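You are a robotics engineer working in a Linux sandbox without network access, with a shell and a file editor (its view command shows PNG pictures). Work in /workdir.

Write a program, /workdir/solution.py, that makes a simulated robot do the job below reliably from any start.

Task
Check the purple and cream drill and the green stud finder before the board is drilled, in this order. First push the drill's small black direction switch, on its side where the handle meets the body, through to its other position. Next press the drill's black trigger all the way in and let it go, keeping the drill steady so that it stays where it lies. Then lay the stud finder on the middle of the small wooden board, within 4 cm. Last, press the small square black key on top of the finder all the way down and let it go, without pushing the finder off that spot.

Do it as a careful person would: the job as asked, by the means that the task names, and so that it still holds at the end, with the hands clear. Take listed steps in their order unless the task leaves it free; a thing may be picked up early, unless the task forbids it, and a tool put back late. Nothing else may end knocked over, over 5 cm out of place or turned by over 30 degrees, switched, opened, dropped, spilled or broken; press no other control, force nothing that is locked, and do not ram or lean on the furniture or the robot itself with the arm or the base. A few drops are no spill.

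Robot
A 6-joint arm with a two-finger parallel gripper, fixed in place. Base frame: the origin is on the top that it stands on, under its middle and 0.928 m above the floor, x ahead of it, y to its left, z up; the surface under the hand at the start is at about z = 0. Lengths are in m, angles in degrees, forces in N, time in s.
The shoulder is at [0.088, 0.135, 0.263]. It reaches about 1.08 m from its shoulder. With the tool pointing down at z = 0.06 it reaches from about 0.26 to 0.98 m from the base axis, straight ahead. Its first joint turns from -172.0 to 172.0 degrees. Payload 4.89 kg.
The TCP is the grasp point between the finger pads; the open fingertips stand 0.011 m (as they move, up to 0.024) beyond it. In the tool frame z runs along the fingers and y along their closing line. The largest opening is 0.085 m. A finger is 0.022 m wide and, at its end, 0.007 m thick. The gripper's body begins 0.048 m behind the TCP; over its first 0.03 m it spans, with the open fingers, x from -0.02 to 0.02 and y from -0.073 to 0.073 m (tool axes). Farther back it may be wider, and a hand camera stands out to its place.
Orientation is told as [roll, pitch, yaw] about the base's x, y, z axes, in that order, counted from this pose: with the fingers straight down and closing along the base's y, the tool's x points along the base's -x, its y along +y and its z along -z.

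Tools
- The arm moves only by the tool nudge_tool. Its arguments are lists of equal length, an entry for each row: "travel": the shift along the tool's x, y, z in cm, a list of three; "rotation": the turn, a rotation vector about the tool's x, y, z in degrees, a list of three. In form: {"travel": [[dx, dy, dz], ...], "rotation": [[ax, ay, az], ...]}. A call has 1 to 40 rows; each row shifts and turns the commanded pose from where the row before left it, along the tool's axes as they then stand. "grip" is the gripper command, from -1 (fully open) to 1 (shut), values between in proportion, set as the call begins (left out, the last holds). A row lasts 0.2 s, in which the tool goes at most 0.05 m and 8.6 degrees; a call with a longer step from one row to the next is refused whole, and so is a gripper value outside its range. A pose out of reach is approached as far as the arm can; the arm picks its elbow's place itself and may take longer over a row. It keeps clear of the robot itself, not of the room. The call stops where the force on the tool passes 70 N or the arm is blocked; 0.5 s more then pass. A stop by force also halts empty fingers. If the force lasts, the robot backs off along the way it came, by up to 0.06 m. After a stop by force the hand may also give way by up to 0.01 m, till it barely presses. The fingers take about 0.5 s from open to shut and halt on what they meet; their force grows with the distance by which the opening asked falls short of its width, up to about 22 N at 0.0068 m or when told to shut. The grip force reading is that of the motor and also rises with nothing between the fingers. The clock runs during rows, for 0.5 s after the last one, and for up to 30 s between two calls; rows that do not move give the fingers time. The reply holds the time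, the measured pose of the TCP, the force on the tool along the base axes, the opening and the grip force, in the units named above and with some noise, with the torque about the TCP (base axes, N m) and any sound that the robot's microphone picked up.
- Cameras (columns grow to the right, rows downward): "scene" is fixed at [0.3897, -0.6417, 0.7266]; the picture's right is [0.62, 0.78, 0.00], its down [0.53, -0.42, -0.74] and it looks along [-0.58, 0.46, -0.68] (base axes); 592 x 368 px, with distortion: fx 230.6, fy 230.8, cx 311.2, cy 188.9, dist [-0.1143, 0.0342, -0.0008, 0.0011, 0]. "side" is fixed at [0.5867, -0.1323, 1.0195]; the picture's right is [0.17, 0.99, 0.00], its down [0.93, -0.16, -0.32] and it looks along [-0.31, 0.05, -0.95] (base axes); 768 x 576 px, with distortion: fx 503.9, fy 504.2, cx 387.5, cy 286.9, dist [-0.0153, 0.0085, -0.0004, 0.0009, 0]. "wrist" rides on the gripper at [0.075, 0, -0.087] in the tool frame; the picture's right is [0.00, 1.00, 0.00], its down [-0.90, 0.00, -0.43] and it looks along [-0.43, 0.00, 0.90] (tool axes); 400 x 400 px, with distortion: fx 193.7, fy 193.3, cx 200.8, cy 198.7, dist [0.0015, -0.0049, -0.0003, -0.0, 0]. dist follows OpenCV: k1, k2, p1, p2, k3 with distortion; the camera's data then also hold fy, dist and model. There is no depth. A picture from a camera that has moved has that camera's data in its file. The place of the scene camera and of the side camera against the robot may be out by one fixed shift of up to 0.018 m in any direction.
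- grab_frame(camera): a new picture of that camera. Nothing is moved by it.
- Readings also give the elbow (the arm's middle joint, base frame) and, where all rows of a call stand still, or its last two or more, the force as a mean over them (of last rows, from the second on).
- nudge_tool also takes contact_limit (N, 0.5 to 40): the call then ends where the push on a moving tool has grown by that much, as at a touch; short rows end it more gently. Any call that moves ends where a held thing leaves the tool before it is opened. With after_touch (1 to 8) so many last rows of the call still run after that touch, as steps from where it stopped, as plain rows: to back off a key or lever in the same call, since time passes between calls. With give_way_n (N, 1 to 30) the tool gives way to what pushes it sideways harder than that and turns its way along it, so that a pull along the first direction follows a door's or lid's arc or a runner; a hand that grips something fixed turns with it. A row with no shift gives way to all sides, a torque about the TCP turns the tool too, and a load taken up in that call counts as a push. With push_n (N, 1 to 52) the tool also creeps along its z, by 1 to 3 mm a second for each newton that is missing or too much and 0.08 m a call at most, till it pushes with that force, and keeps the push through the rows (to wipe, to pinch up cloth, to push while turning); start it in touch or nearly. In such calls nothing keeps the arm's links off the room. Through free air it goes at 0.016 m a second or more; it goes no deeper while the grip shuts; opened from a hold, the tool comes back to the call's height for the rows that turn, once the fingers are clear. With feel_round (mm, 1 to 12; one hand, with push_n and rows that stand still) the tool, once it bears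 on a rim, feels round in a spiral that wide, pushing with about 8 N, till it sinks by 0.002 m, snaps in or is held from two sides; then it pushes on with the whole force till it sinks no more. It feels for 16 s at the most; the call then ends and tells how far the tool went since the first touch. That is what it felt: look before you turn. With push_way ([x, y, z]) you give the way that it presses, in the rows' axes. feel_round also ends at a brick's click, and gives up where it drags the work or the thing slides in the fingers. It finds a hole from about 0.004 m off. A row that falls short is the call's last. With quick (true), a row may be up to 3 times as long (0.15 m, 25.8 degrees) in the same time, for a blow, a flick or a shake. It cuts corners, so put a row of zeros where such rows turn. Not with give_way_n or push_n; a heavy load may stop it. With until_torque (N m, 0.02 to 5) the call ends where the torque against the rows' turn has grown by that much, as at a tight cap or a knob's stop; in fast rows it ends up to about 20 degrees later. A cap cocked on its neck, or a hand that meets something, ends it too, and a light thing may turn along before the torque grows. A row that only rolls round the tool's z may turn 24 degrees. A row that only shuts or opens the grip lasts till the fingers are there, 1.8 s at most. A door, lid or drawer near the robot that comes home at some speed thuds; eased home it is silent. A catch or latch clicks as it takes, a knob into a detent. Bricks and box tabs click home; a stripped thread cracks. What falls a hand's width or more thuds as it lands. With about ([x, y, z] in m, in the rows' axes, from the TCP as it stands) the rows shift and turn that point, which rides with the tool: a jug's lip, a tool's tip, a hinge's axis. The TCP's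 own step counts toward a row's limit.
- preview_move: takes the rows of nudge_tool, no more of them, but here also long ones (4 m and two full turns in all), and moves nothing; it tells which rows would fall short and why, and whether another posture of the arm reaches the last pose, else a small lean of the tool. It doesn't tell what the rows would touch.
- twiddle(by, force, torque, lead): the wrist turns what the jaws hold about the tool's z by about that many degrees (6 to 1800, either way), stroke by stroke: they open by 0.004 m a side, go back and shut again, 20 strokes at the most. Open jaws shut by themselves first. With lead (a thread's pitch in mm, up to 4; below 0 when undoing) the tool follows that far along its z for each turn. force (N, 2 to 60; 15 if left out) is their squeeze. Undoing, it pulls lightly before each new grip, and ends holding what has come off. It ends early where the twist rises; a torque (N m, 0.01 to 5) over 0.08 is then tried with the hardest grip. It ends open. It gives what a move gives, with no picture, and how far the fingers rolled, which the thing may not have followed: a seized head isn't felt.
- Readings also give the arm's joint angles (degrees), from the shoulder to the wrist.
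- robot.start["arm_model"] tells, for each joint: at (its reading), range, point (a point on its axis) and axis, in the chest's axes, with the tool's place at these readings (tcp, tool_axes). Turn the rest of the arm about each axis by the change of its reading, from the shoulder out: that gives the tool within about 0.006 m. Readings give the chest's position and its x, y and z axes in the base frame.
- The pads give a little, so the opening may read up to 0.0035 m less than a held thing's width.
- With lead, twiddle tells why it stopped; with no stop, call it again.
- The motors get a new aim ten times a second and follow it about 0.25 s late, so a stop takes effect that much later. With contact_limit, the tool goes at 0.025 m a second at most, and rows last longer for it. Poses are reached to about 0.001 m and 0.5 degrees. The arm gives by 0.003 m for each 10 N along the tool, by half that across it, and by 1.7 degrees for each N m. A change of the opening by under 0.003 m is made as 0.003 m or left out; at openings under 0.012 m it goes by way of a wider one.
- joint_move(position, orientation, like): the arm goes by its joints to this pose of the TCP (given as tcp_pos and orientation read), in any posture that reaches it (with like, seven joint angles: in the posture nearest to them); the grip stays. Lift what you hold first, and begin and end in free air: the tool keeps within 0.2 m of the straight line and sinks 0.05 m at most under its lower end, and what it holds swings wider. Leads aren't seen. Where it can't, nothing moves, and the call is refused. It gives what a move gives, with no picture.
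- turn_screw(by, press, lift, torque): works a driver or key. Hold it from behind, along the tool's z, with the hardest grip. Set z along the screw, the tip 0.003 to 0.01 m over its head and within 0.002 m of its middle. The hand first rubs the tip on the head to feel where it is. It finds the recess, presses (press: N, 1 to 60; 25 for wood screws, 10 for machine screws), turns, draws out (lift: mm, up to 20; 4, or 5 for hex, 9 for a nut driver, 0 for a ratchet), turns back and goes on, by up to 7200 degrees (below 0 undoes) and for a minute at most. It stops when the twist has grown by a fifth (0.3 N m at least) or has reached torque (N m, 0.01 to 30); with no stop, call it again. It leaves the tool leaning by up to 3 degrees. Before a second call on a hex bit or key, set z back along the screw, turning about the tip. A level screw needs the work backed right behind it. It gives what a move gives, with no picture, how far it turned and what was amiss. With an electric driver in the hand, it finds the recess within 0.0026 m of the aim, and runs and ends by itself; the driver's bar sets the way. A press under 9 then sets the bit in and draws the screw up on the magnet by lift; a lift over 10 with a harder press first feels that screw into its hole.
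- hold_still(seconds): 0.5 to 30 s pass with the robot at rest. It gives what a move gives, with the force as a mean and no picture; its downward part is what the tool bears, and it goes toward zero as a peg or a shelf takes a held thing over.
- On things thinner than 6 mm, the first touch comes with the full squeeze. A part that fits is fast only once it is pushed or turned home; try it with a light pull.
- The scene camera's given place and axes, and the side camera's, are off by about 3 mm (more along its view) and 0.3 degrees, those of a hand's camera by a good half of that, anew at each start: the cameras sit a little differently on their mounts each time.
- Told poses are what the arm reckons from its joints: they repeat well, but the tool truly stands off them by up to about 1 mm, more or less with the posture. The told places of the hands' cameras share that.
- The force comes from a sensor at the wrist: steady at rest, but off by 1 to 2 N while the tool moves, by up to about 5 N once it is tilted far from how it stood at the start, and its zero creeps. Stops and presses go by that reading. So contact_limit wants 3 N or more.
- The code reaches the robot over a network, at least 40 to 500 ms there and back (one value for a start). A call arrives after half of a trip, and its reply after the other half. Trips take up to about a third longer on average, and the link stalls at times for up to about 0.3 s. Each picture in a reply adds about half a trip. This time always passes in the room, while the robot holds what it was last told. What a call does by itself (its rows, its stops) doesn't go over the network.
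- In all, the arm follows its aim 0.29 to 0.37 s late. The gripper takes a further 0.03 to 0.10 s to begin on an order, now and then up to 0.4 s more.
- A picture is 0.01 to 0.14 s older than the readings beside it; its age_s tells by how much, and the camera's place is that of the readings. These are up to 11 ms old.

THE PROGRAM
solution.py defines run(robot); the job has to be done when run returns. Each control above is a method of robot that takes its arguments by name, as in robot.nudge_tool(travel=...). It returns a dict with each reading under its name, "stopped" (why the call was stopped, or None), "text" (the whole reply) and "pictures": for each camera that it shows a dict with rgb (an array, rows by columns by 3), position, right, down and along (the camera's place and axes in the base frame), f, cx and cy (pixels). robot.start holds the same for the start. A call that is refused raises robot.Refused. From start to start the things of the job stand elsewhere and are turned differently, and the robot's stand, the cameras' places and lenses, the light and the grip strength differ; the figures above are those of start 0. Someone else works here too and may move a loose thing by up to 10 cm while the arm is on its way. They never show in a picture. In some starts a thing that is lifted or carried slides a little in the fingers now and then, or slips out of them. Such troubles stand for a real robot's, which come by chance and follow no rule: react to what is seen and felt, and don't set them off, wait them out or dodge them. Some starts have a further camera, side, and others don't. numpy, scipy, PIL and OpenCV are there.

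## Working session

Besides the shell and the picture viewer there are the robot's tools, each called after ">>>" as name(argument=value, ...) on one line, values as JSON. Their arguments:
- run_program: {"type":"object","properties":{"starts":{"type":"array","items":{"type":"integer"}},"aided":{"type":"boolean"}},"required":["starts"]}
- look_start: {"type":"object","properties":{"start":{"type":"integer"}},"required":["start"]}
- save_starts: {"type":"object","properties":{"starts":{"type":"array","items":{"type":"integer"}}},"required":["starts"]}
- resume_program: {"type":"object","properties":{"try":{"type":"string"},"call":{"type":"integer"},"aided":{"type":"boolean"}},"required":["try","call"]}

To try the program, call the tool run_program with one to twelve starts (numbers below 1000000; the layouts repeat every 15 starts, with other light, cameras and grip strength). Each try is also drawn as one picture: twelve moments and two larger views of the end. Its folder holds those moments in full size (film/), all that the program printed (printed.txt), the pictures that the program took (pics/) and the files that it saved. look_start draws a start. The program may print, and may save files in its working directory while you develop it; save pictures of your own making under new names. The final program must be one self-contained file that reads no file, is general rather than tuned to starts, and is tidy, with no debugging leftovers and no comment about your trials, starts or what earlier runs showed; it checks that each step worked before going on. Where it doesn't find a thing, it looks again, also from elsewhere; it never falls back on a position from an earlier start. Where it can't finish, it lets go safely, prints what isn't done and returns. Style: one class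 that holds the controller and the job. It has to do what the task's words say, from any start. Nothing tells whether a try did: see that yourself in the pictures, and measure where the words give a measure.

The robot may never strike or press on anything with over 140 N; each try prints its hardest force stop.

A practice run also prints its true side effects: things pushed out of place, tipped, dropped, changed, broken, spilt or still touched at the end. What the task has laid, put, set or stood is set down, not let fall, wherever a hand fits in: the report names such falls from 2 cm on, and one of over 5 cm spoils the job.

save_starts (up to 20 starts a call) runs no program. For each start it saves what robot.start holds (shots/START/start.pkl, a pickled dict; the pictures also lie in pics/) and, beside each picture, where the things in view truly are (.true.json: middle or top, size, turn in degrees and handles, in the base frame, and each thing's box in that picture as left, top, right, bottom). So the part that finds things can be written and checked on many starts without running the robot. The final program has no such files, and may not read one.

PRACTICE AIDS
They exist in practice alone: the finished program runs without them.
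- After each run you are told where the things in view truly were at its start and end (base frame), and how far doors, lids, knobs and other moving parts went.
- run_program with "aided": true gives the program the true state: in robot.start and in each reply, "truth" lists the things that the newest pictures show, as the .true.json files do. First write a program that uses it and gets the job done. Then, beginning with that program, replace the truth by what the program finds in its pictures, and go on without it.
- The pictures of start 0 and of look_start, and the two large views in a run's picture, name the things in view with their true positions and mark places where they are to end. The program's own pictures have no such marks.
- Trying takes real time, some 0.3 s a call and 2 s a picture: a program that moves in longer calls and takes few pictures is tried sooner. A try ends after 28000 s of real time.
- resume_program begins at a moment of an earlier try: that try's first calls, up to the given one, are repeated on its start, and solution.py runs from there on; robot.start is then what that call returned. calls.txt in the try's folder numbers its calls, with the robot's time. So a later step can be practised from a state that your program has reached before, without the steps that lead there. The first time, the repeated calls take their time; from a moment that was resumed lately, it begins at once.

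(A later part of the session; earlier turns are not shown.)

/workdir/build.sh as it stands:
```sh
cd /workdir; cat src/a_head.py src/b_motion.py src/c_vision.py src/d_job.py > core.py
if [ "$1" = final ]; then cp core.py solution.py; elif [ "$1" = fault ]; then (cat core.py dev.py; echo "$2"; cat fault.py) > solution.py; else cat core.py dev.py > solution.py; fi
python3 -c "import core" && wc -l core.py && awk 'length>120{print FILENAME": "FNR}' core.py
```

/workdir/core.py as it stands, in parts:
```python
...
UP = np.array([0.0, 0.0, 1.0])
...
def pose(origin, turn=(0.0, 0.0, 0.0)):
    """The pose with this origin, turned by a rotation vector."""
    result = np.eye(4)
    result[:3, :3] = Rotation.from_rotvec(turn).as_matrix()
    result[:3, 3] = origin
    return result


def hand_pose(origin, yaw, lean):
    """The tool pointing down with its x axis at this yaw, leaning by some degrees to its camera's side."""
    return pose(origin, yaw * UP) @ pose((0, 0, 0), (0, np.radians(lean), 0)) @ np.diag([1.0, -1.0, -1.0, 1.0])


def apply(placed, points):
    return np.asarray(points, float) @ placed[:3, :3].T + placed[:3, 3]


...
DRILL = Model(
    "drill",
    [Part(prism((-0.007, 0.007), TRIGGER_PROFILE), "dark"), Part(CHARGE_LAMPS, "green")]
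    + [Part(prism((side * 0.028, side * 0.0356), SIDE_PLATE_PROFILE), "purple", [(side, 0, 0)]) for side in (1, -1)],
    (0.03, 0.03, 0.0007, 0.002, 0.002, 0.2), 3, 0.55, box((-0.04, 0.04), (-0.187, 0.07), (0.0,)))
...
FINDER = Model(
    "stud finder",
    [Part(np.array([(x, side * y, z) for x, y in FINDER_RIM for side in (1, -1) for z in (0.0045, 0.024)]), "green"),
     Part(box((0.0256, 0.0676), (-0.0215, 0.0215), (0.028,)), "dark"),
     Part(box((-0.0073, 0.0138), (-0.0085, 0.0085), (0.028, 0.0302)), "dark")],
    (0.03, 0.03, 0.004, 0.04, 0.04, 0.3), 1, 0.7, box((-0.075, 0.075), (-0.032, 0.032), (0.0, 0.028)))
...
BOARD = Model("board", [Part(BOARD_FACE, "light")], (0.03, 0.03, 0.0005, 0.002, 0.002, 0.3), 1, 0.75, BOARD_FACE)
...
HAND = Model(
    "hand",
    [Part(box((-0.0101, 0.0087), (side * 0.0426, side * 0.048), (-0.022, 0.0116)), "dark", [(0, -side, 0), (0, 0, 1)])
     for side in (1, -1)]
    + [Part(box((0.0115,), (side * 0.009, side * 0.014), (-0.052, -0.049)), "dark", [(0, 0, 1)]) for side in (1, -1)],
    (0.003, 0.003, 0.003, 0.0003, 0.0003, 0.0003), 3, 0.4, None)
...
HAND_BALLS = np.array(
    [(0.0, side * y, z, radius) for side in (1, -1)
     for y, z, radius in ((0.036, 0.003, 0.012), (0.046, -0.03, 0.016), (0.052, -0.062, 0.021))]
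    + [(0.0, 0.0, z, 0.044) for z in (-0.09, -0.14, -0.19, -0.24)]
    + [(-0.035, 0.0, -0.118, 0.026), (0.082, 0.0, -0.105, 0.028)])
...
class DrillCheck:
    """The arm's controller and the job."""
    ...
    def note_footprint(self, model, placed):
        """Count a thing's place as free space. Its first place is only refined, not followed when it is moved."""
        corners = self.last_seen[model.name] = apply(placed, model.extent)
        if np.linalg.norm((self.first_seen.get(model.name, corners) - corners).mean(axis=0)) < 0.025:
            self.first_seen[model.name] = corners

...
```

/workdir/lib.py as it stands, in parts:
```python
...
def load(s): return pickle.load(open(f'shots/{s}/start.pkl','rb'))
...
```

```bash
cd /workdir; sed -n 60,200p runs/018_start34/log.txt | cut -c1-170
```

```text
t70.2 n15 {} (0.3513 -0.2578 0.3791 y143.6 t22.0) e1.2 F [0.1, -0.6, 0.8] w0.0000 g 33.2 J7 -31.6  
t71.7 n1 {'grip': -1.0} (0.3514 -0.2575 0.3795 y143.6 t22.0) e0.5 F [0.2, -0.6, 1.1] w0.0851 g 0.0 J7 -31.5  
   mount [ 0.0745  0.0022 -0.0849]
   find stud finder (0.4387 -0.5256 0.0000 y148.6 t0.0) 0.93 cam z 0.43
   find board (0.6609 -0.2783 -0.0001 y69.5 t0.0) 0.98 cam z 0.43
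   touch (-0.0272 -0.0013 0.0536 y-60.0 t24.0)
t73.7 n1 {'grip': 1.0} (0.3514 -0.2575 0.3794 y143.6 t22.0) e0.1 F [0.1, -0.6, 0.8] w0.0000 g 33.5 J7 -31.5  
   route 9 to (0.4626 -0.5386 0.3400 y88.6 t24.0) over -0.002 gap 0.133
t76.1 n8 {} (0.4512 -0.5076 0.3444 y94.9 t23.8) e1.0 F [0.5, 0.4, 0.9] w0.0000 g 32.6 J7 22.6  
t78.2 n1 {'contact_limit': 8} (0.4623 -0.5386 0.3411 y88.7 t24.2) e1.1 F [0.2, 0.3, 0.5] w0.0000 g 32.6 J7 28.6  
t79.8 n4 {} (0.4630 -0.5376 0.2131 y88.2 t24.1) e1.2 F [0.5, 0.4, 1.3] w0.0000 g 32.8 J7 29.3  
   find stud finder (0.4432 -0.5268 0.0000 y147.8 t0.0) 0.87 cam z 0.26
t84.8 n3 {'contact_limit': 5} (0.4673 -0.5398 0.1138 y88.2 t24.1) e0.5 F [0.3, 0.3, 1.3] w0.0000 g 32.9 J7 29.5  
   find stud finder (0.4431 -0.5279 0.0000 y147.7 t0.0) 0.86 cam z 0.16
t87.5 n2 {'contact_limit': 5} (0.4670 -0.5416 0.0736 y87.7 t23.8) e0.3 F [0.5, 0.0, 1.1] w0.0000 g 32.7 J7 29.9  
   find stud finder (0.4429 -0.5286 0.0000 y147.8 t0.0) 0.84 cam z 0.12
t89.3 n4 {'contact_limit': 5} (0.4664 -0.5427 0.0554 y87.9 t24.1) e0.8 F [0.5, 0.1, 1.2] w0.0000 g 32.7 J7 29.8  
   SLIDE OUT [0.016 0.058 0.   ]
t94.2 n20 {'push_n': 7, 'push_way': [0.40833046038138493, 0.0015931953828863255, 0.9128327869074371], 'contact_limit': 25} (0.4819 -0.4859 0.0542 y87.8 t24.4) e1.7 F [-0.
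t96.8 n9 {} (0.4825 -0.4868 0.3370 y87.9 t24.0) e3.2 F [0.7, 0.5, 0.4] w0.0000 g 33.2 J7 34.0  
   route 9 to (0.3600 -0.2409 0.3800 y146.2 t21.3) over -0.069 gap 0.119
t99.4 n9 {} (0.3612 -0.2402 0.3797 y146.0 t21.3) e1.4 F [-0.2, -0.4, 0.6] w0.0000 g 32.4 J7 -30.8  
t101.0 n1 {'grip': -1.0} (0.3612 -0.2404 0.3798 y145.9 t21.2) e0.2 F [-0.3, -0.1, 0.5] w0.0851 g 0.1 J7 -30.7  
   find stud finder (0.4542 -0.4729 0.0000 y150.6 t0.0) 0.99 cam z 0.43
   find board (0.6606 -0.2792 -0.0001 y69.5 t0.0) 0.98 cam z 0.43
   find stud finder (0.4609 -0.4817 0.0000 y151.4 t0.0) 1.00 cam z 0.72
   route 8 to (0.1873 -0.3886 0.3800 y115.7 t20.5) over 0.097 gap 0.111
t103.2 n4 {} (0.2889 -0.2947 0.3802 y133.0 t20.9) e1.2 F [0.0, 0.0, 0.7] w0.0851 g 0.0 J7 -32.9  
t109.5 n4 {'contact_limit': 8} (0.1874 -0.3880 0.3802 y115.7 t20.4) e0.6 F [0.0, 0.4, 0.6] w0.0851 g 0.0 J7 -31.8  
   find stud finder (0.4548 -0.4722 0.0000 y151.1 t0.0) 1.00 cam z 0.43
   find board (0.6606 -0.2795 -0.0001 y70.2 t0.0) 1.00 cam z 0.43
   grasp (0.0120 0.0000 0.0238 y0.0 t0.0)
t111.1 n1 {'grip': -0.7411764705882351} (0.1876 -0.3880 0.3802 y115.7 t20.5) e0.2 F [0.0, 0.2, 0.8] w0.0742 g 0.0 J7 -31.9  
   route 13 to (0.4443 -0.4664 0.3400 y151.1 t0.0) over 0.065 gap 0.106
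t115.8 n3 {'contact_limit': 8} (0.2651 -0.3335 0.3688 y115.7 t20.5) e0.8 F [-0.3, -0.1, 0.8] w0.0742 g 0.0 J7 -17.0  
t118.4 n9 {} (0.4278 -0.4452 0.3425 y146.7 t2.6) e0.4 F [-0.4, 0.2, -0.1] w0.0742 g 0.0 J7 -31.0  
t120.2 n1 {'contact_limit': 8} (0.4444 -0.4666 0.3399 y151.3 t0.4) e0.3 F [-0.7, 0.2, 0.0] w0.0742 g 0.1 J7 -34.7  
t122.0 n5 {} (0.4440 -0.4659 0.1837 y151.3 t0.1) e0.5 F [-0.5, -0.1, 0.3] w0.0742 g 0.1 J7 -34.5  
   find stud finder (0.4563 -0.4739 0.0000 y150.9 t0.0) 1.00 cam z 0.27
t126.6 n3 {'contact_limit': 5} (0.4451 -0.4676 0.0941 y150.8 t0.1) e0.9 F [-0.1, 0.0, 0.2] w0.0742 g 0.0 J7 -34.0  
   find stud finder (0.4566 -0.4739 0.0000 y150.8 t0.0) 0.99 cam z 0.18
t129.3 n2 {'contact_limit': 5} (0.4465 -0.4683 0.0537 y150.8 t0.1) e0.4 F [-0.4, -0.4, 0.2] w0.0742 g 0.0 J7 -33.9  
   find stud finder (0.4571 -0.4740 0.0000 y150.7 t0.0) 1.00 cam z 0.14
t131.5 n1 {'contact_limit': 5} (0.4467 -0.4683 0.0233 y150.2 t0.3) e0.5 F [-0.2, -0.4, 0.4] w0.0742 g 0.0 J7 -33.6  
   find stud finder (0.4567 -0.4739 0.0000 y150.6 t0.0) 0.98 cam z 0.11
t132.9 n1 {'grip': -0.08235294117647052} (0.4468 -0.4683 0.0238 y150.2 t0.3) e0.5 F [-0.4, 0.1, 2.3] w0.0611 g 40.5 J7 -33.6  
t134.7 n5 {} (0.4466 -0.4678 0.0681 y150.3 t0.2) e0.6 F [-0.4, -0.1, -2.2] w0.0611 g 40.8 J7 -33.4  
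   route 18 to (0.6388 -0.2816 0.0678 y-169.8 t0.0) over 0.003 gap 0.132
   upset False (0.4569 -0.4738 0.0443 y150.3 t0.2) in hand (-0.0120 -0.0000 0.0238 y-0.0 t0.0)
t137.0 n6 {} (0.5110 -0.4056 0.0681 y163.8 t0.1) e0.4 F [-0.7, -0.3, -1.7] w0.0611 g 40.2 J7 -38.5  
   upset False (0.5225 -0.4089 0.0443 y163.8 t0.1) in hand (-0.0120 -0.0000 0.0238 y-0.0 t0.0)
t139.3 n6 {} (0.5745 -0.3436 0.0675 y176.6 t0.2) e0.4 F [-0.8, -0.4, -1.6] w0.0611 g 40.8 J7 -42.9  
   upset False (0.5866 -0.3443 0.0438 y176.6 t0.2) in hand (-0.0120 -0.0000 0.0238 y-0.0 t0.0)
t140.7 n2 {} (0.5956 -0.3229 0.0675 y-178.6 t0.3) e0.6 F [-0.4, -0.4, -1.8] w0.0611 g 41.1 J7 -44.7  
t143.9 n4 {'contact_limit': 8} (0.6392 -0.2813 0.0681 y-169.5 t0.2) e0.6 F [-0.5, -0.6, -1.5] w0.0611 g 41.4 J7 -48.5  
   find board (0.6603 -0.2780 -0.0001 y69.5 t0.0) 0.85 cam z 0.15
   upset False (0.6510 -0.2790 0.0444 y-169.5 t0.2) in hand (-0.0120 -0.0000 0.0238 y-0.0 t0.0)
t148.8 n33 {'contact_limit': 4} (0.6397 -0.2814 0.0421 y-169.5 t0.3) e22.1 F [-0.2, -0.1, -1.3] w0.0611 g 40.3 J7 -48.5  stopped in row 20: the force on the tool changed 
t150.0 n1 {'grip': np.float64(-0.7670588235294116)} (0.6397 -0.2814 0.0420 y-169.5 t0.2) e0.1 F [-0.2, -0.3, 0.1] w0.0752 g 0.1 J7 -48.5  
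t151.9 n6 {} (0.6388 -0.2809 0.2205 y-169.5 t0.3) e1.1 F [-0.3, -0.1, -0.3] w0.0752 g 0.1 J7 -48.5  
   find stud finder (0.6504 -0.2792 0.0180 y-169.0 t0.0) 0.94 cam z 0.31
   find board (0.6622 -0.2794 -0.0001 y69.5 t0.0) 1.00 cam z 0.31
   touch (0.0030 0.0000 0.0560 y0.0 t0.0)
t153.6 n1 {'grip': 1.0} (0.6388 -0.2809 0.2201 y-169.5 t0.2) e0.4 F [-0.3, -0.1, -0.1] w0.0000 g 29.2 J7 -48.5  
   route 1 to (0.6475 -0.2797 0.2201 y-169.0 t0.0) over -0.018 gap 0.242
t154.7 n1 {} (0.6482 -0.2797 0.2202 y-169.0 t0.5) e0.7 F [-0.6, 0.1, -0.4] w0.0000 g 28.8 J7 -48.1  
t158.9 n3 {'contact_limit': 5} (0.6482 -0.2794 0.1346 y-169.0 t0.2) e1.0 F [-0.4, -0.2, 0.4] w0.0000 g 28.6 J7 -48.3  
   find stud finder (0.6507 -0.2795 0.0180 y-169.1 t0.0) 1.00 cam z 0.22
t161.5 n2 {'contact_limit': 5} (0.6474 -0.2793 0.0938 y-169.0 t0.2) e0.8 F [-0.5, 0.0, 0.3] w0.0000 g 29.1 J7 -48.4  
   find stud finder (0.6510 -0.2789 0.0180 y-169.0 t0.0) 1.00 cam z 0.18
t163.4 n4 {'contact_limit': 5} (0.6476 -0.2798 0.0766 y-169.0 t0.2) e0.7 F [-0.4, 0.0, 0.3] w0.0000 g 29.4 J7 -48.4  
t164.7 n3 {} (0.6477 -0.2798 0.0767 y-169.0 t0.2) e0.1 F [-0.3, -0.1, 0.5] w0.0000 g 28.8 J7 -48.4  
t166.1 n3 {} (0.6478 -0.2798 0.0756 y-169.0 t0.2) e0.4 F [-0.2, -0.1, 0.2] w0.0000 g 29.5 J7 -48.4  
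t167.5 n3 {} (0.6479 -0.2794 0.0739 y-169.0 t0.2) e0.5 F [-0.7, -0.3, 0.8] w0.0000 g 31.0 J7 -48.4  
t168.8 n3 {} (0.6479 -0.2796 0.0726 y-169.0 t0.2) e0.3 F [-0.7, 0.0, 1.6] w0.0000 g 30.9 J7 -48.4  
t170.2 n3 {} (0.6480 -0.2796 0.0713 y-169.0 t0.2) e0.2 F [-0.7, 0.0, 2.2] w0.0000 g 31.0 J7 -48.4 click 
t171.6 n3 {} (0.6481 -0.2796 0.0712 y-169.0 t0.2) e1.4 F [-1.3, 0.5, 5.2] w0.0000 g 30.9 J7 -48.4  
t172.9 n3 {} (0.6482 -0.2796 0.0711 y-169.1 t0.2) e1.4 F [-1.8, 0.8, 7.6] w0.0000 g 30.7 J7 -48.3  
t174.9 n6 {} (0.6484 -0.2802 0.0820 y-169.0 t0.2) e4.1 F [-0.6, -0.2, -0.6] w0.0000 g 28.9 J7 -48.4  
t176.5 n4 {} (0.6480 -0.2796 0.2203 y-169.0 t0.3) e0.8 F [-0.7, -0.1, -0.4] w0.0000 g 29.0 J7 -48.4  
   find stud finder (0.6508 -0.2792 0.0180 y-169.1 t0.0) 1.00 cam z 0.30
   find board (0.6623 -0.2793 -0.0002 y69.4 t0.0) 1.00 cam z 0.30
WITHDRAW None
t178.3 n4 {} (0.6483 -0.2790 0.3406 y-169.0 t0.3) e0.9 F [-0.5, -0.3, -0.3] w0.0000 g 29.0 J7 -48.3  
```

```bash
cd /workdir; sed -n 62,90p runs/017_start34/calls.txt | cut -c1-160; ls shots | tr '\n' ' '; cat lib.py | head -30
```

```text
62 101.5 s grab_frame
63 101.7 s grab_frame
64 103.4 s nudge_tool
65 109.3 s nudge_tool
66 109.5 s grab_frame
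67 110.9 s nudge_tool
68 115.6 s nudge_tool
69 118.2 s nudge_tool
70 120.0 s nudge_tool
71 122.0 s nudge_tool
72 122.1 s grab_frame
73 126.6 s nudge_tool
74 126.7 s grab_frame
75 129.3 s nudge_tool
76 130.4 s nudge_tool
77 132.7 s nudge_tool
78 132.8 s grab_frame
79 133.2 s grab_frame
80 134.7 s nudge_tool
81 140.5 s nudge_tool
82 140.7 s grab_frame
83 142.1 s nudge_tool
84 146.4 s nudge_tool
85 149.2 s nudge_tool
86 151.2 s nudge_tool
87 153.0 s nudge_tool
88 153.2 s grab_frame
89 157.6 s nudge_tool
90 157.8 s grab_frame
0 1 10 11 12 13 14 15 16 17 18 19 2 20 21 22 23 24 25 26 27 28 29 3 30 31 32 33 34 35 36 37 38 39 4 40 41 42 43 44 45 46 47 48 49 5 50 51 52 53 54 55 56 57 58 59 6 7 8 9 import cv2,numpy as np,json,glob,pickle
def load(s): return pickle.load(open(f'shots/{s}/start.pkl','rb'))
def truth(s):
    T={}
    for f in glob.glob(f'shots/{s}/pics/*.true.json'):
        for t in json.load(open(f))['things']: T[t['name']]=t
    return T
def loadpic(path):
    d=json.load(open(path[:-4]+'.json'))
    for k in('position','right','down','along','dist'): d[k]=np.array(d[k],float)
    d['rgb']=cv2.imread(path)[:,:,::-1].copy()
    return d
def project(p,X):
    X=np.asarray(X,float)-p['position']
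    z=X@p['along']; z=np.where(z>1e-3,z,np.nan)
    x=X@p['right']/z; y=X@p['down']/z
    k1,k2,p1,p2,k3=p['dist']; r=x*x+y*y
    g=1+k1*r+k2*r*r+k3*r**3
    xd=x*g+2*p1*x*y+p2*(r+2*x*x); yd=y*g+p1*(r+2*y*y)+2*p2*x*y
    return np.stack([p['cx']+p['f']*xd,p['cy']+p['fy']*yd],-1)
def ray(p,uv):
    K=np.array([[p['f'],0,p['cx']],[0,p['fy'],p['cy']],[0,0,1]])
    n=cv2.undistortPoints(np.asarray(uv,float).reshape(-1,1,2),K,p['dist']).reshape(-1,2)
    d=n[:,:1]*p['right']+n[:,1:]*p['down']+p['along']
    return d/np.linalg.norm(d,axis=1,keepdims=True)
def onz(p,uv,z):
    d=ray(p,uv); return p['position']+d*((z-p['position'][2])/d[:,2:])
def ortho(p,z=0,x0=-0.1,x1=1.0,y0=-0.8,y1=0.4,res=0.002):
    xs=np.arange(x0,x1,res); ys=np.arange(y1,y0,-res)
    X,Y=np.meshgrid(xs,ys)
```

```bash
cd /workdir; python3 - <<'EOF'
import lib,numpy as np
s=lib.load(34)
def j(x):
    if isinstance(x,dict): return {k:j(v) for k,v in x.items()}
    return np.asarray(x).tolist()
d={k:j(s[k]) for k in ('arm_model','chest position','tcp_pos')}
open('resume.py','w').write('''
# ---- development: resume after the drill steps
START=%r
_init = DrillCheck.__init__
def _init3(self, robot):
    for k in ('arm_model','chest position'): robot.start.setdefault(k, START[k])
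    robot.start['pictures'] = {n: robot.grab_frame(camera=n)['pictures'][n] for n in ('scene','wrist')}
    _init(self, robot)
    self.start_pose = hand_pose(START['tcp_pos'], np.pi, 0)
    self.first_seen = {HAND.name: apply(self.start_pose, HAND_BALLS[:, :3])}
    for m, p in ((DRILL, pose((0.284,-0.2315,0), np.radians(136.6)*UP)), (FINDER, pose((0.443,-0.529,0), np.radians(148)*UP)), (BOARD, pose((0.662,-0.279,0), np.radians(70)*UP))):
        self.places[m.name] = p; self.note_footprint(m, p)
    self.done = {self.push_switch, self.press_trigger}
DrillCheck.__init__ = _init3
'''%d)
EOF
cat core.py dev.py resume.py > solution.py
```

```text
(no output)
```

>>> resume_program(try="017_start34", call=78)

```text
start 34: the program ran to its end; ended at 456 s after 126 calls; force stops 0; side effects: none; picture: runs/019_start34/film.png
truly, at the start (base frame, m): cordless drill trigger middle [0.301, -0.213, 0.1], slid to -0.0 (shut 0.0, open 0.008); stud finder middle [0.443, -0.529, 0.014], turned 148.0 degrees; stain sample board middle [0.664, -0.279, 0.009], turned 70.0 degrees; stud finder key middle [0.44, -0.527, 0.029], slid to -0.0 (shut 0.0, open 0.003); cordless drill chuck middle [0.276, -0.24, 0.173], turned to -0.0 degrees (shut 0.0, open 360.0); cordless drill battery middle [0.384, -0.126, 0.055], turned 137.0 degrees; cordless drill middle [0.308, -0.205, 0.067], turned 137.0 degrees
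truly, at the end (base frame, m): cordless drill trigger middle [0.301, -0.213, 0.1], slid to -0.0 (shut 0.0, open 0.008); stud finder middle [0.653, -0.279, 0.032], turned -170.0 degrees; stain sample board middle [0.664, -0.279, 0.009], turned 70.0 degrees; stud finder key middle [0.65, -0.279, 0.047], slid to -0.0 (shut 0.0, open 0.003); cordless drill chuck middle [0.276, -0.24, 0.173], turned to -19234.5 degrees (shut 0.0, open 360.0); cordless drill battery middle [0.384, -0.126, 0.055], turned 137.0 degrees
truly, parts that move: cordless drill trigger slides from 0 (shut) to 8 (open) mm: -0 at the start, -0 to 8 on the way, -0 at the end; stud finder key slides from 0 (shut) to 3 (open) mm: -0 at the start, -0 to 3 on the way, -0 at the end; cordless drill chuck turns from 0 (shut) to 360 (open) degrees: -0 at the start, -19234.5 to -0 on the way, -19234.5 at the end; phone side key slides from 0 (shut) to 1 (open) mm: -0 at the start, -0 to -0 on the way, -0 at the end; cordless drill direction switch slides from -4 (shut) to 4 (open) mm: -4 at the start, -4 to -4 on the way, -4 at the end
Setback while trying to lay the stud finder on the middle of the board: the move was stopped: stopped in row 3: the force on the tool changed by as much as was asked; the commanded pose now lies on the row's line, as far along as the tool got.
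Setback while trying to lay the stud finder on the middle of the board: the move was stopped: stopped in row 13: the force on the tool changed by as much as was asked; the commanded pose now lies on the row's line, as far along as the tool got.
Setback while trying to lay the stud finder on the middle of the board: the move was stopped: stopped in row 4: the held thing left the tool; the commanded pose is now the measured one.
All four steps are done.
```

```bash
cd /workdir; cut -c1-175 runs/019_start34/log.txt | head -130
```

```text
   find drill (0.2842 -0.2352 0.0000 y131.0 t0.0) 0.57 cam z 0.72
   find stud finder (0.5405 -0.5346 0.0000 y148.0 t0.0) 1.00 cam z 0.72
   find board (0.6671 -0.2864 0.0000 y69.7 t0.0) 0.98 cam z 0.72
   mount [ 0.0744  0.0019 -0.0848]
   find drill (0.2865 -0.2333 0.0000 y133.6 t0.0) 0.23 cam z 0.43
   find stud finder (0.5330 -0.5258 0.0000 y147.3 t0.0) 0.99 cam z 0.43
   find board (0.6606 -0.2788 -0.0000 y69.5 t0.0) 0.98 cam z 0.43
   route 1 to (0.3607 -0.2431 0.3800 y146.0 t22.0) over -0.115 gap 0.119
t134.8 n1 {} (0.3600 -0.2432 0.3804 y146.3 t22.1) e0.8 F [-0.4, -0.7, 0.7] w0.0851 g 0.1 J7 -31.8  
   mount [ 0.0744  0.0019 -0.0848]
   find stud finder (0.5333 -0.5255 0.0000 y147.9 t0.0) 1.00 cam z 0.43
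   find board (0.6606 -0.2786 -0.0000 y69.5 t0.0) 0.98 cam z 0.43
   grasp (0.0159 0.0000 0.0256 y0.0 t12.0)
t136.3 n1 {'grip': -0.7411764705882351} (0.3603 -0.2436 0.3803 y146.3 t22.1) e0.5 F [-0.6, -0.3, 0.8] w0.0742 g 0.1 J7 -31.7  
   route 10 to (0.5199 -0.5170 0.3400 y147.9 t12.0) over -0.006 gap 0.133
t139.0 n9 {} (0.5091 -0.4842 0.3428 y147.4 t13.9) e1.3 F [-0.5, -0.2, 0.2] w0.0742 g 0.0 J7 -28.2  
t141.1 n1 {'contact_limit': 8} (0.5200 -0.5160 0.3408 y147.5 t12.1) e1.3 F [-0.3, 0.1, 0.6] w0.0742 g 0.1 J7 -28.5  
t142.9 n5 {} (0.5197 -0.5175 0.1852 y148.0 t11.8) e0.7 F [-0.6, -0.1, 0.4] w0.0742 g 0.0 J7 -29.1  
   find stud finder (0.5359 -0.5266 0.0000 y147.4 t0.0) 1.00 cam z 0.25
t147.5 n3 {'contact_limit': 5} (0.5221 -0.5186 0.0958 y147.5 t12.2) e0.7 F [-0.6, -0.6, 1.0] w0.0742 g 0.2 J7 -28.4  
   find stud finder (0.5358 -0.5270 0.0000 y147.4 t0.0) 1.00 cam z 0.16
t150.1 n2 {'contact_limit': 5} (0.5225 -0.5187 0.0558 y147.5 t11.8) e0.4 F [-0.6, -0.3, 0.7] w0.0742 g 0.0 J7 -28.4  
   find stud finder (0.5365 -0.5269 0.0000 y147.5 t0.0) 0.99 cam z 0.12
t152.4 n1 {'contact_limit': 5} (0.5236 -0.5178 0.0257 y147.5 t11.8) e0.8 F [-0.3, -0.3, 0.6] w0.0742 g 0.1 J7 -28.3  
   find stud finder (0.5369 -0.5268 0.0000 y147.6 t0.0) 0.98 cam z 0.09
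t153.8 n1 {'grip': -0.08235294117647052} (0.5234 -0.5176 0.0259 y147.6 t12.1) e0.3 F [-0.9, 0.2, 2.1] w0.0611 g 40.4 J7 -28.3  
t155.6 n5 {} (0.5226 -0.5180 0.0692 y147.4 t11.9) e1.0 F [-0.5, -0.3, -1.4] w0.0611 g 40.6 J7 -28.4  
   route 21 to (0.6449 -0.2812 0.0696 y-170.5 t12.0) over 0.019 gap 0.079
   upset False (0.5361 -0.5263 0.0435 y147.5 t0.5) in hand (-0.0102 -0.0000 0.0284 y-0.0 t12.0)
t158.2 n6 {'contact_limit': 8} (0.5174 -0.4920 0.0699 y152.5 t12.0) e63.4 F [-3.2, -2.2, -0.8] w0.0611 g 41.2 J7 -33.0  stopped in row 3: the force on the tool changed by as m
t159.2 n1 {} (0.5219 -0.5021 0.0685 y150.9 t11.9) e2.1 F [-0.6, -0.2, -0.9] w0.0611 g 40.7 J7 -31.7  
WITHDRAW the move was stopped: stopped in row 3: the force on the tool changed by as much as was asked; the commanded pose now lies on the row's line, as far along as the tool
t165.9 n31 {'contact_limit': 4} (0.5229 -0.5027 0.0263 y150.9 t12.1) e4.1 F [-0.2, 0.1, 0.9] w0.0611 g 40.5 J7 -31.6  stopped in row 30: the force on the tool changed by as mu
t167.1 n1 {'grip': np.float64(-0.7670588235294116)} (0.5229 -0.5027 0.0262 y150.9 t12.1) e0.1 F [-0.8, 0.1, 0.9] w0.0752 g 0.0 J7 -31.6  
t169.6 n9 {} (0.5233 -0.5019 0.3403 y150.9 t12.1) e0.9 F [-0.5, -0.4, 0.2] w0.0752 g 0.0 J7 -31.6  
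   route 9 to (0.3633 -0.2392 0.3800 y146.6 t22.0) over -0.039 gap 0.119
t182.9 n9 {'contact_limit': 8} (0.3626 -0.2401 0.3799 y146.7 t21.6) e1.1 F [-0.3, -0.6, 0.8] w0.0752 g 0.1 J7 -31.5  
t184.1 n1 {'grip': -1.0} (0.3625 -0.2401 0.3799 y146.7 t21.6) e0.1 F [-0.2, -0.6, 0.8] w0.0851 g 0.0 J7 -31.5  
   mount [ 0.0744  0.0019 -0.0848]
   find stud finder (0.5329 -0.5090 0.0000 y151.0 t0.0) 0.98 cam z 0.43
   find board (0.6601 -0.2785 -0.0001 y69.5 t0.0) 0.98 cam z 0.43
   grasp (0.0159 -0.0000 0.0256 y180.0 t12.0)
   touch (-0.0280 0.0000 0.0520 y60.0 t0.0)
t185.9 n1 {'grip': 1.0} (0.3627 -0.2399 0.3808 y146.7 t21.6) e0.9 F [-0.2, -0.6, 0.8] w0.0000 g 33.2 J7 -31.5  
   route 13 to (0.5574 -0.5225 0.3400 y-149.0 t0.0) over 0.019 gap 0.129
t200.2 n13 {'contact_limit': 8} (0.5485 -0.5044 0.3435 y-151.9 t1.4) e20.5 F [-1.3, 0.2, -0.1] w0.0000 g 32.8 J7 -85.4  stopped in row 13: the force on the tool changed by as 
t201.6 n3 {} (0.5250 -0.4614 0.3460 y-158.9 t3.1) e1.1 F [-0.3, -0.3, 0.1] w0.0000 g 32.7 J7 -78.8  
WITHDRAW the move was stopped: stopped in row 13: the force on the tool changed by as much as was asked; the commanded pose now lies on the row's line, as far along as the too
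   route 11 to (0.3630 -0.2396 0.3800 y146.6 t22.0) over -0.034 gap 0.119
t214.3 n11 {'contact_limit': 8} (0.3636 -0.2397 0.3811 y146.6 t21.7) e1.2 F [-0.2, -0.2, 0.5] w0.0000 g 32.7 J7 -31.2  
t215.9 n1 {'grip': -1.0} (0.3636 -0.2398 0.3810 y146.6 t21.7) e0.1 F [-0.1, -0.5, 0.2] w0.0851 g 0.1 J7 -31.2  
   mount [ 0.0744  0.0019 -0.0848]
   find stud finder (0.5333 -0.5088 0.0000 y151.4 t0.0) 1.00 cam z 0.43
   find board (0.6602 -0.2787 -0.0001 y69.4 t0.0) 0.98 cam z 0.43
   grasp (0.0159 -0.0000 0.0256 y180.0 t12.0)
   touch (-0.0265 -0.0004 0.0536 y-15.0 t24.0)
t217.9 n1 {'grip': 1.0} (0.3636 -0.2398 0.3809 y146.6 t21.7) e0.1 F [-0.2, -0.3, 0.5] w0.0000 g 33.4 J7 -31.2  
   route 10 to (0.5567 -0.5212 0.3400 y136.4 t24.0) over 0.011 gap 0.135
t232.6 n10 {'contact_limit': 8} (0.5567 -0.5212 0.3409 y136.4 t24.0) e0.9 F [-0.2, 0.2, 0.7] w0.0000 g 32.9 J7 -14.5  
t234.1 n4 {} (0.5568 -0.5214 0.2131 y136.1 t23.9) e0.5 F [-0.4, 0.1, 0.9] w0.0000 g 33.1 J7 -14.0  
   find stud finder (0.5363 -0.5098 0.0000 y150.9 t0.0) 0.99 cam z 0.26
t239.1 n3 {'contact_limit': 5} (0.5600 -0.5227 0.1138 y136.1 t23.9) e0.5 F [-0.5, -0.2, 1.1] w0.0000 g 32.8 J7 -13.8  
   find stud finder (0.5369 -0.5101 0.0000 y150.8 t0.0) 0.99 cam z 0.16
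t241.8 n2 {'contact_limit': 5} (0.5604 -0.5228 0.0731 y135.7 t24.4) e0.6 F [-0.3, -0.1, 1.3] w0.0000 g 32.7 J7 -13.3  
   find stud finder (0.5369 -0.5104 0.0000 y150.8 t0.0) 0.98 cam z 0.12
t243.6 n4 {'contact_limit': 5} (0.5605 -0.5229 0.0561 y135.9 t23.9) e0.6 F [-0.6, -0.1, 1.5] w0.0000 g 33.2 J7 -13.8  
   SLIDE OUT [-0.042  0.042  0.   ]
t248.3 n19 {'push_n': 7, 'push_way': [0.4051415867798625, -0.006382644839931284, 0.9142316755102845], 'contact_limit': 25} (0.5185 -0.4805 0.0540 y136.0 t24.2) e2.1 F [-0.5, -
t250.8 n9 {} (0.5191 -0.4804 0.3373 y135.9 t23.9) e2.8 F [-0.4, -0.1, 0.9] w0.0000 g 33.3 J7 -15.1  
   route 9 to (0.3653 -0.2362 0.3800 y147.1 t22.0) over -0.060 gap 0.119
t263.4 n9 {'contact_limit': 8} (0.3668 -0.2354 0.3794 y147.2 t21.9) e1.8 F [-0.4, -0.4, 0.6] w0.0000 g 32.6 J7 -30.9  
t264.9 n1 {'grip': -1.0} (0.3669 -0.2355 0.3793 y147.2 t21.8) e0.2 F [-0.6, -0.4, 0.5] w0.0851 g 0.1 J7 -30.9  
   find stud finder (0.4916 -0.4667 0.0000 y152.7 t0.0) 0.94 cam z 0.43
   find board (0.6603 -0.2779 -0.0001 y69.8 t0.0) 1.00 cam z 0.43
   find stud finder (0.4981 -0.4762 0.0000 y153.0 t0.0) 1.00 cam z 0.72
   route 7 to (0.2061 -0.3831 0.3800 y118.3 t22.0) over 0.081 gap 0.115
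t275.0 n7 {'contact_limit': 8} (0.2045 -0.3823 0.3803 y118.1 t22.0) e1.8 F [-0.2, 0.3, 1.2] w0.0851 g 0.1 J7 -32.5  
   find stud finder (0.4925 -0.4666 0.0000 y153.3 t0.0) 1.00 cam z 0.43
   find board (0.6617 -0.2793 -0.0001 y69.3 t0.0) 0.96 cam z 0.43
   grasp (0.0120 0.0000 0.0238 y0.0 t0.0)
t276.6 n1 {'grip': -0.7411764705882351} (0.2054 -0.3829 0.3804 y118.1 t22.0) e1.1 F [0.1, 0.2, 1.1] w0.0742 g 0.1 J7 -32.3  
   route 14 to (0.4818 -0.4612 0.3400 y153.3 t0.0) over 0.049 gap 0.107
t292.9 n14 {'contact_limit': 8} (0.4814 -0.4614 0.3388 y153.5 t0.2) e1.3 F [-0.9, 0.1, 0.1] w0.0742 g 0.0 J7 -33.4  
t294.9 n5 {} (0.4819 -0.4615 0.1848 y153.0 t0.2) e1.1 F [-1.0, -0.2, 0.1] w0.0742 g 0.0 J7 -32.9  
   find stud finder (0.4928 -0.4683 0.0000 y152.7 t0.0) 1.00 cam z 0.27
t299.5 n3 {'contact_limit': 5} (0.4818 -0.4623 0.0935 y153.0 t0.2) e0.6 F [-0.5, -0.1, 0.1] w0.0742 g 0.0 J7 -32.9  
   find stud finder (0.4937 -0.4685 0.0000 y152.6 t0.0) 1.00 cam z 0.18
t302.1 n2 {'contact_limit': 5} (0.4837 -0.4626 0.0539 y152.5 t0.5) e0.8 F [-0.8, -0.2, 0.1] w0.0742 g 0.0 J7 -32.5  
   find stud finder (0.4942 -0.4686 0.0000 y152.6 t0.0) 0.99 cam z 0.14
t304.4 n1 {'contact_limit': 5} (0.4834 -0.4636 0.0233 y152.5 t0.2) e0.7 F [-0.8, -0.2, 0.1] w0.0742 g 0.1 J7 -32.4  
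   find stud finder (0.4941 -0.4688 0.0000 y152.5 t0.0) 0.98 cam z 0.11
t305.8 n1 {'grip': -0.08235294117647052} (0.4835 -0.4636 0.0237 y152.5 t0.3) e0.4 F [-0.8, 0.1, 1.3] w0.0611 g 40.2 J7 -32.3  
t307.6 n5 {} (0.4833 -0.4635 0.0680 y152.5 t0.2) e0.4 F [-0.7, -0.4, -1.8] w0.0611 g 40.3 J7 -32.4  
   route 17 to (0.6399 -0.2812 0.0678 y-170.7 t0.0) over 0.003 gap 0.115
   upset False (0.4939 -0.4691 0.0442 y152.5 t0.2) in hand (-0.0120 -0.0000 0.0238 y-0.0 t0.0)
t310.5 n6 {'contact_limit': 8} (0.5016 -0.4193 0.0678 y161.9 t0.2) e36.9 F [-0.9, -0.6, 0.3] w0.0464 g 0.0 J7 -38.2 click stopped in row 4: the held thing left the tool; the c
WITHDRAW the move was stopped: stopped in row 4: the held thing left the tool; the commanded pose is now the measured one
t312.0 n1 {'grip': np.float64(-0.7411764705882351)} (0.5016 -0.4191 0.0679 y162.0 t0.2) e0.2 F [-1.0, -0.8, 0.0] w0.0742 g 0.0 J7 -38.2  
t314.4 n8 {} (0.5013 -0.4186 0.3401 y162.0 t0.2) e0.6 F [-0.6, -0.1, -0.3] w0.0742 g 0.0 J7 -38.2  
   route 7 to (0.3734 -0.2232 0.3800 y149.1 t22.0) over -0.093 gap 0.120
t324.7 n7 {'contact_limit': 8} (0.3741 -0.2235 0.3797 y149.3 t21.8) e0.8 F [-0.3, -0.5, 0.9] w0.0742 g 0.0 J7 -31.0  
t325.9 n1 {'grip': -1.0} (0.3742 -0.2235 0.3797 y149.3 t21.8) e0.1 F [-0.6, -0.7, 1.0] w0.0851 g 0.0 J7 -31.0  
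   find stud finder (0.5056 -0.4351 0.0000 y159.1 t0.0) 0.98 cam z 0.43
   find board (0.6602 -0.2781 -0.0001 y69.6 t0.0) 1.00 cam z 0.43
   grasp (0.0120 0.0000 0.0238 y0.0 t0.0)
   touch (-0.0280 0.0000 0.0520 y0.0 t0.0)
t327.9 n1 {'grip': 1.0} (0.3742 -0.2235 0.3795 y149.3 t21.8) e0.2 F [-0.5, -0.5, 0.8] w0.0000 g 32.8 J7 -31.0  
   route 8 to (0.5317 -0.4451 0.3400 y159.1 t0.0) over -0.013 gap 0.134
t339.7 n8 {'contact_limit': 8} (0.5308 -0.4451 0.3410 y158.9 t0.1) e1.4 F [-1.0, 0.6, -0.1] w0.0000 g 33.6 J7 -34.2  
t341.3 n4 {} (0.5322 -0.4456 0.2116 y159.4 t0.2) e0.8 F [-0.7, 0.1, 0.1] w0.0000 g 33.2 J7 -34.7  
   find stud finder (0.5070 -0.4365 0.0000 y158.9 t0.0) 1.00 cam z 0.30
t346.3 n3 {'contact_limit': 5} (0.5327 -0.4461 0.1128 y158.9 t0.2) e1.0 F [-0.7, -0.2, 0.1] w0.0000 g 33.8 J7 -34.1  
   find stud finder (0.5074 -0.4369 0.0000 y158.8 t0.0) 1.00 cam z 0.20
t348.9 n2 {'contact_limit': 5} (0.5337 -0.4473 0.0721 y158.4 t0.4) e0.3 F [-0.3, 0.0, 0.4] w0.0000 g 32.8 J7 -33.6  
   find stud finder (0.5081 -0.4372 0.0000 y158.8 t0.0) 1.00 cam z 0.16
t350.8 n4 {'contact_limit': 5} (0.5337 -0.4474 0.0539 y158.8 t0.4) e0.5 F [-0.6, 0.0, 0.3] w0.0000 g 32.6 J7 -33.9  
   SLIDE OUT [-0.016  0.058  0.   ]
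t355.7 n20 {'push_n': 7, 'push_way': [-0.0017453283658983097, 0.0069812496648967584, 0.9999741076557991], 'contact_limit': 25} (0.5189 -0.3914 0.0516 y158.8 t0.6) e3.1 F [-0.5
t358.2 n9 {} (0.5186 -0.3912 0.3365 y158.8 t0.4) e3.5 F [-0.8, 0.2, -0.5] w0.0000 g 33.3 J7 -31.9  
   route 7 to (0.3739 -0.2132 0.3800 y150.3 t20.2) over -0.096 gap 0.120
t368.4 n7 {'contact_limit': 8} (0.3737 -0.2142 0.3799 y150.7 t20.1) e1.0 F [-0.4, -0.5, 0.8] w0.0000 g 32.5 J7 -31.6  
t370.0 n1 {'grip': -1.0} (0.3737 -0.2142 0.3798 y150.7 t20.1) e0.1 F [-0.2, -0.7, 0.8] w0.0851 g 0.2 J7 -31.6  
   find stud finder (0.4901 -0.3824 0.0000 y166.4 t0.0) 0.97 cam z 0.43
   find board (0.6598 -0.2785 -0.0001 y69.8 t0.0) 0.98 cam z 0.43
   find stud finder (0.4965 -0.3904 0.0000 y166.8 t0.0) 1.00 cam z 0.72
   route 6 to (0.2347 -0.3503 0.3800 y123.8 t16.7) over 0.042 gap 0.110
t379.2 n6 {'contact_limit': 8} (0.2339 -0.3499 0.3801 y123.5 t16.7) e0.9 F [-0.2, 0.5, 0.8] w0.0851 g 0.0 J7 -32.4  
   find stud finder (0.4907 -0.3819 0.0000 y166.7 t0.0) 1.00 cam z 0.44
   find board (0.6614 -0.2783 -0.0001 y69.7 t0.0) 0.93 cam z 0.44
   grasp (0.0120 0.0000 0.0238 y0.0 t0.0)
```

```bash
cd /workdir; sh build.sh fault "KINDS=['drill']; AT=(0.07,0.125); CRAMP=False"
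```

```text
993 core.py
```

>>> run_program(starts=[61,66,69,72])

```text
start 61: the program ran to its end; ended at 168 s after 106 calls; force stops 0; side effects: none; picture: runs/020_start61/film.png
truly, at the start (base frame, m): cordless drill trigger middle [0.301, -0.213, 0.1], slid to -0.0 (shut 0.0, open 0.008); stud finder middle [0.53, -0.405, 0.014], turned 63.0 degrees; stain sample board middle [0.685, -0.256, 0.009], turned 62.0 degrees; stud finder key middle [0.531, -0.402, 0.029], slid to -0.0 (shut 0.0, open 0.003); cordless drill chuck middle [0.276, -0.24, 0.173], turned to -0.0 degrees (shut 0.0, open 360.0); cordless drill middle [0.308, -0.205, 0.067], turned 137.0 degrees
truly, at the end (base frame, m): cordless drill trigger middle [0.301, -0.213, 0.1], slid to -0.0 (shut 0.0, open 0.008); stud finder middle [0.672, -0.257, 0.032], turned 122.0 degrees; stain sample board middle [0.685, -0.256, 0.009], turned 62.0 degrees; stud finder key middle [0.67, -0.254, 0.047], slid to -0.0 (shut 0.0, open 0.003); cordless drill battery middle [0.384, -0.126, 0.055], turned 137.0 degrees; cordless drill chuck middle [0.276, -0.24, 0.173], turned to -15422.6 degrees (shut 0.0, open 360.0)
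truly, parts that move: cordless drill trigger slides from 0 (shut) to 8 (open) mm: -0 at the start, -0 to 8 on the way, -0 at the end; stud finder key slides from 0 (shut) to 3 (open) mm: -0 at the start, -0 to 3 on the way, -0 at the end; cordless drill chuck turns from 0 (shut) to 360 (open) degrees: -0 at the start, -15422.6 to -0 on the way, -15422.6 at the end; cordless drill direction switch slides from -4 (shut) to 4 (open) mm: 4 at the start, -4 to 4 on the way, -4 at the end; phone side key slides from 0 (shut) to 1 (open) mm: -0 at the start, -0 to -0 on the way, -0 at the end
FAULT drill 0.106
Setback while trying to push the drill's direction switch through: the drill has been moved.
All four steps are done.

start 66: the program ran to its end; ended at 168 s after 103 calls; force stops 0; side effects: none; picture: runs/020_start66/film.png
truly, at the start (base frame, m): cordless drill direction switch middle [0.281, -0.228, 0.087], slid to 0.004 (shut -0.004, open 0.004); cordless drill trigger middle [0.301, -0.213, 0.1], slid to -0.0 (shut 0.0, open 0.008); stud finder middle [0.488, -0.293, 0.014], turned 131.0 degrees; stain sample board middle [0.726, -0.27, 0.009], turned -140.0 degrees; stud finder key middle [0.486, -0.29, 0.029], slid to -0.0 (shut 0.0, open 0.003); cordless drill battery middle [0.384, -0.126, 0.055], turned 137.0 degrees; cordless drill chuck middle [0.276, -0.24, 0.173], turned to -0.0 degrees (shut 0.0, open 360.0)
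truly, at the end (base frame, m): cordless drill direction switch middle [0.287, -0.234, 0.087], slid to -0.004 (shut -0.004, open 0.004); cordless drill trigger middle [0.301, -0.213, 0.1], slid to -0.0 (shut 0.0, open 0.008); stud finder middle [0.718, -0.262, 0.032], turned 175.0 degrees; stain sample board middle [0.726, -0.27, 0.009], turned -140.0 degrees; stud finder key middle [0.715, -0.262, 0.047], slid to -0.0 (shut 0.0, open 0.003)
truly, parts that move: cordless drill direction switch slides from -4 (shut) to 4 (open) mm: 4 at the start, -4 to 4 on the way, -4 at the end; cordless drill trigger slides from 0 (shut) to 8 (open) mm: -0 at the start, -0 to 8 on the way, -0 at the end; stud finder key slides from 0 (shut) to 3 (open) mm: -0 at the start, -0 to 3 on the way, -0 at the end; cordless drill chuck turns from 0 (shut) to 360 (open) degrees: -0 at the start, -19926.9 to -0 on the way, -19926.9 at the end; phone side key slides from 0 (shut) to 1 (open) mm: -0 at the start, -0 to -0 on the way, -0 at the end
FAULT drill 0.072
Setback while trying to push the drill's direction switch through: the drill doesn't show where it was.
All four steps are done.

start 69: the program ran to its end; ended at 171 s after 104 calls; force stops 0; side effects: none; picture: runs/020_start69/film.png
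truly, at the start (base frame, m): cordless drill direction switch middle [0.281, -0.228, 0.087], slid to 0.004 (shut -0.004, open 0.004); cordless drill trigger middle [0.301, -0.213, 0.1], slid to -0.0 (shut 0.0, open 0.008); stud finder middle [0.338, -0.392, 0.014], turned 53.0 degrees; stain sample board middle [0.528, -0.193, 0.009], turned 49.0 degrees; stud finder key middle [0.34, -0.389, 0.029], slid to -0.0 (shut 0.0, open 0.003); cordless drill chuck middle [0.276, -0.24, 0.173], turned to -0.0 degrees (shut 0.0, open 360.0); cordless drill battery middle [0.384, -0.126, 0.055], turned 137.0 degrees; cordless drill middle [0.308, -0.205, 0.067], turned 137.0 degrees
truly, at the end (base frame, m): cordless drill direction switch middle [0.287, -0.234, 0.087], slid to -0.004 (shut -0.004, open 0.004); cordless drill trigger middle [0.301, -0.213, 0.1], slid to -0.0 (shut 0.0, open 0.008); stud finder middle [0.517, -0.187, 0.032], turned -160.0 degrees; stain sample board middle [0.528, -0.193, 0.009], turned 49.0 degrees; stud finder key middle [0.514, -0.188, 0.047], slid to -0.0 (shut 0.0, open 0.003); cordless drill chuck middle [0.276, -0.24, 0.173], turned to -20434.1 degrees (shut 0.0, open 360.0); cordless drill battery middle [0.384, -0.126, 0.055], turned 137.0 degrees; cordless drill middle [0.308, -0.206, 0.067], turned 137.0 degrees
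truly, parts that move: cordless drill direction switch slides from -4 (shut) to 4 (open) mm: 4 at the start, -4 to 4 on the way, -4 at the end; cordless drill trigger slides from 0 (shut) to 8 (open) mm: -0 at the start, -0 to 8 on the way, -0 at the end; stud finder key slides from 0 (shut) to 3 (open) mm: -0 at the start, -0 to 3 on the way, -0 at the end; cordless drill chuck turns from 0 (shut) to 360 (open) degrees: -0 at the start, -20434.1 to -0 on the way, -20434.1 at the end; phone side key slides from 0 (shut) to 1 (open) mm: -0 at the start, -0 to -0 on the way, -0 at the end
FAULT drill 0.078
Setback while trying to push the drill's direction switch through: the drill has been moved.
All four steps are done.

start 72: the program ran to its end; ended at 191 s after 113 calls; force stops 0; side effects: none; picture: runs/020_start72/film.png
truly, at the start (base frame, m): cordless drill direction switch middle [0.281, -0.228, 0.087], slid to 0.004 (shut -0.004, open 0.004); cordless drill trigger middle [0.301, -0.213, 0.1], slid to -0.0 (shut 0.0, open 0.008); stud finder middle [0.367, -0.435, 0.014], turned 44.0 degrees; stain sample board middle [0.538, -0.307, 0.009], turned -164.0 degrees; stud finder key middle [0.369, -0.433, 0.029], slid to -0.0 (shut 0.0, open 0.003); cordless drill chuck middle [0.276, -0.24, 0.173], turned to -0.0 degrees (shut 0.0, open 360.0)
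truly, at the end (base frame, m): cordless drill direction switch middle [0.287, -0.234, 0.087], slid to -0.004 (shut -0.004, open 0.004); cordless drill trigger middle [0.301, -0.213, 0.1], slid to -0.0 (shut 0.0, open 0.008); stud finder middle [0.539, -0.307, 0.032], turned 165.0 degrees; stain sample board middle [0.538, -0.307, 0.009], turned -164.0 degrees; stud finder key middle [0.536, -0.307, 0.047], slid to -0.0 (shut 0.0, open 0.003); cordless drill chuck middle [0.276, -0.24, 0.173], turned to -18255.7 degrees (shut 0.0, open 360.0); cordless drill battery middle [0.384, -0.126, 0.055], turned 137.0 degrees; cordless drill middle [0.308, -0.206, 0.067], turned 137.0 degrees
truly, parts that move: cordless drill direction switch slides from -4 (shut) to 4 (open) mm: 4 at the start, -4 to 4 on the way, -4 at the end; cordless drill trigger slides from 0 (shut) to 8 (open) mm: -0 at the start, -0 to 8 on the way, -0 at the end; stud finder key slides from 0 (shut) to 3 (open) mm: -0 at the start, -0 to 3 on the way, -0 at the end; cordless drill chuck turns from 0 (shut) to 360 (open) degrees: -0 at the start, -18255.7 to -0 on the way, -18255.7 at the end
FAULT drill 0.113
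Setback while trying to push the drill's direction switch through: the drill doesn't show where it was.
All four steps are done.
```

```bash
cd /workdir; grep -n "13[0-9]\.[0-9] s" runs/017_start38/calls.txt | head; printf 'def run(robot):\n    print(robot.hold_still(seconds=0.5)["text"][:300])\n' > solution.py; grep -h "left the tool" runs/*/log.txt | grep ^t | cut -c1-170
```

```text
83:83 131.4 s nudge_tool
84:84 131.6 s grab_frame
85:85 133.1 s nudge_tool
86:86 134.2 s nudge_tool
87:87 136.6 s nudge_tool
88:88 137.7 s nudge_tool
t106.2 n2 {} (0.5205 -0.0981 0.0761 y163.3 t0.7) e0.7 F [0.5, -0.4, -0.1] w0.0175 J7 -11.6  stopped in row 2: the held thing left the tool; the commanded pose is now the 
t98.0 n1 {'grip': 1} (0.5869 -0.3035 0.0692 y72.4 t0.8) e10.8 F [-0.4, 0.3, 0.8] w0.0000 J7 64.9 click stopped in row 1: the held thing left the tool; the commanded pose 
t96.3 n8 {} (0.6112 -0.2650 0.1301 y177.7 t0.6) e209.9 F [-0.5, 0.0, -0.8] w0.0000 J7 -36.2  stopped in row 3: the held thing left the tool; the commanded pose is now the
t112.9 n6 {'contact_limit': 8} (0.4171 -0.2896 0.0697 y121.0 t12.0) e25.4 F [0.2, -0.5, 0.5] w0.0464 J7 2.7  stopped in row 4: the held thing left the tool; the commanded
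t97.0 n5 {} (0.4800 -0.3897 0.0672 y95.0 t0.4) e12.1 F [-0.4, 0.1, 0.3] w0.0462 J7 28.8 click stopped in row 5: the held thing left the tool; the commanded pose is now th
t123.5 n5 {} (0.4562 -0.4299 0.0665 y92.6 t0.1) e1.4 F [0.8, -0.6, -0.4] w0.0462 J7 26.9  stopped in row 5: the held thing left the tool; the commanded pose is now the me
t133.1 n6 {} (0.4286 -0.3389 0.0677 y92.6 t0.1) e25.4 F [-0.3, 0.3, 0.5] w0.0464 g 0.1 J7 29.2 click stopped in row 5: the held thing left the tool; the commanded pose is
t310.5 n6 {'contact_limit': 8} (0.5016 -0.4193 0.0678 y161.9 t0.2) e36.9 F [-0.9, -0.6, 0.3] w0.0464 g 0.0 J7 -38.2 click stopped in row 4: the held thing left the tool; 
```

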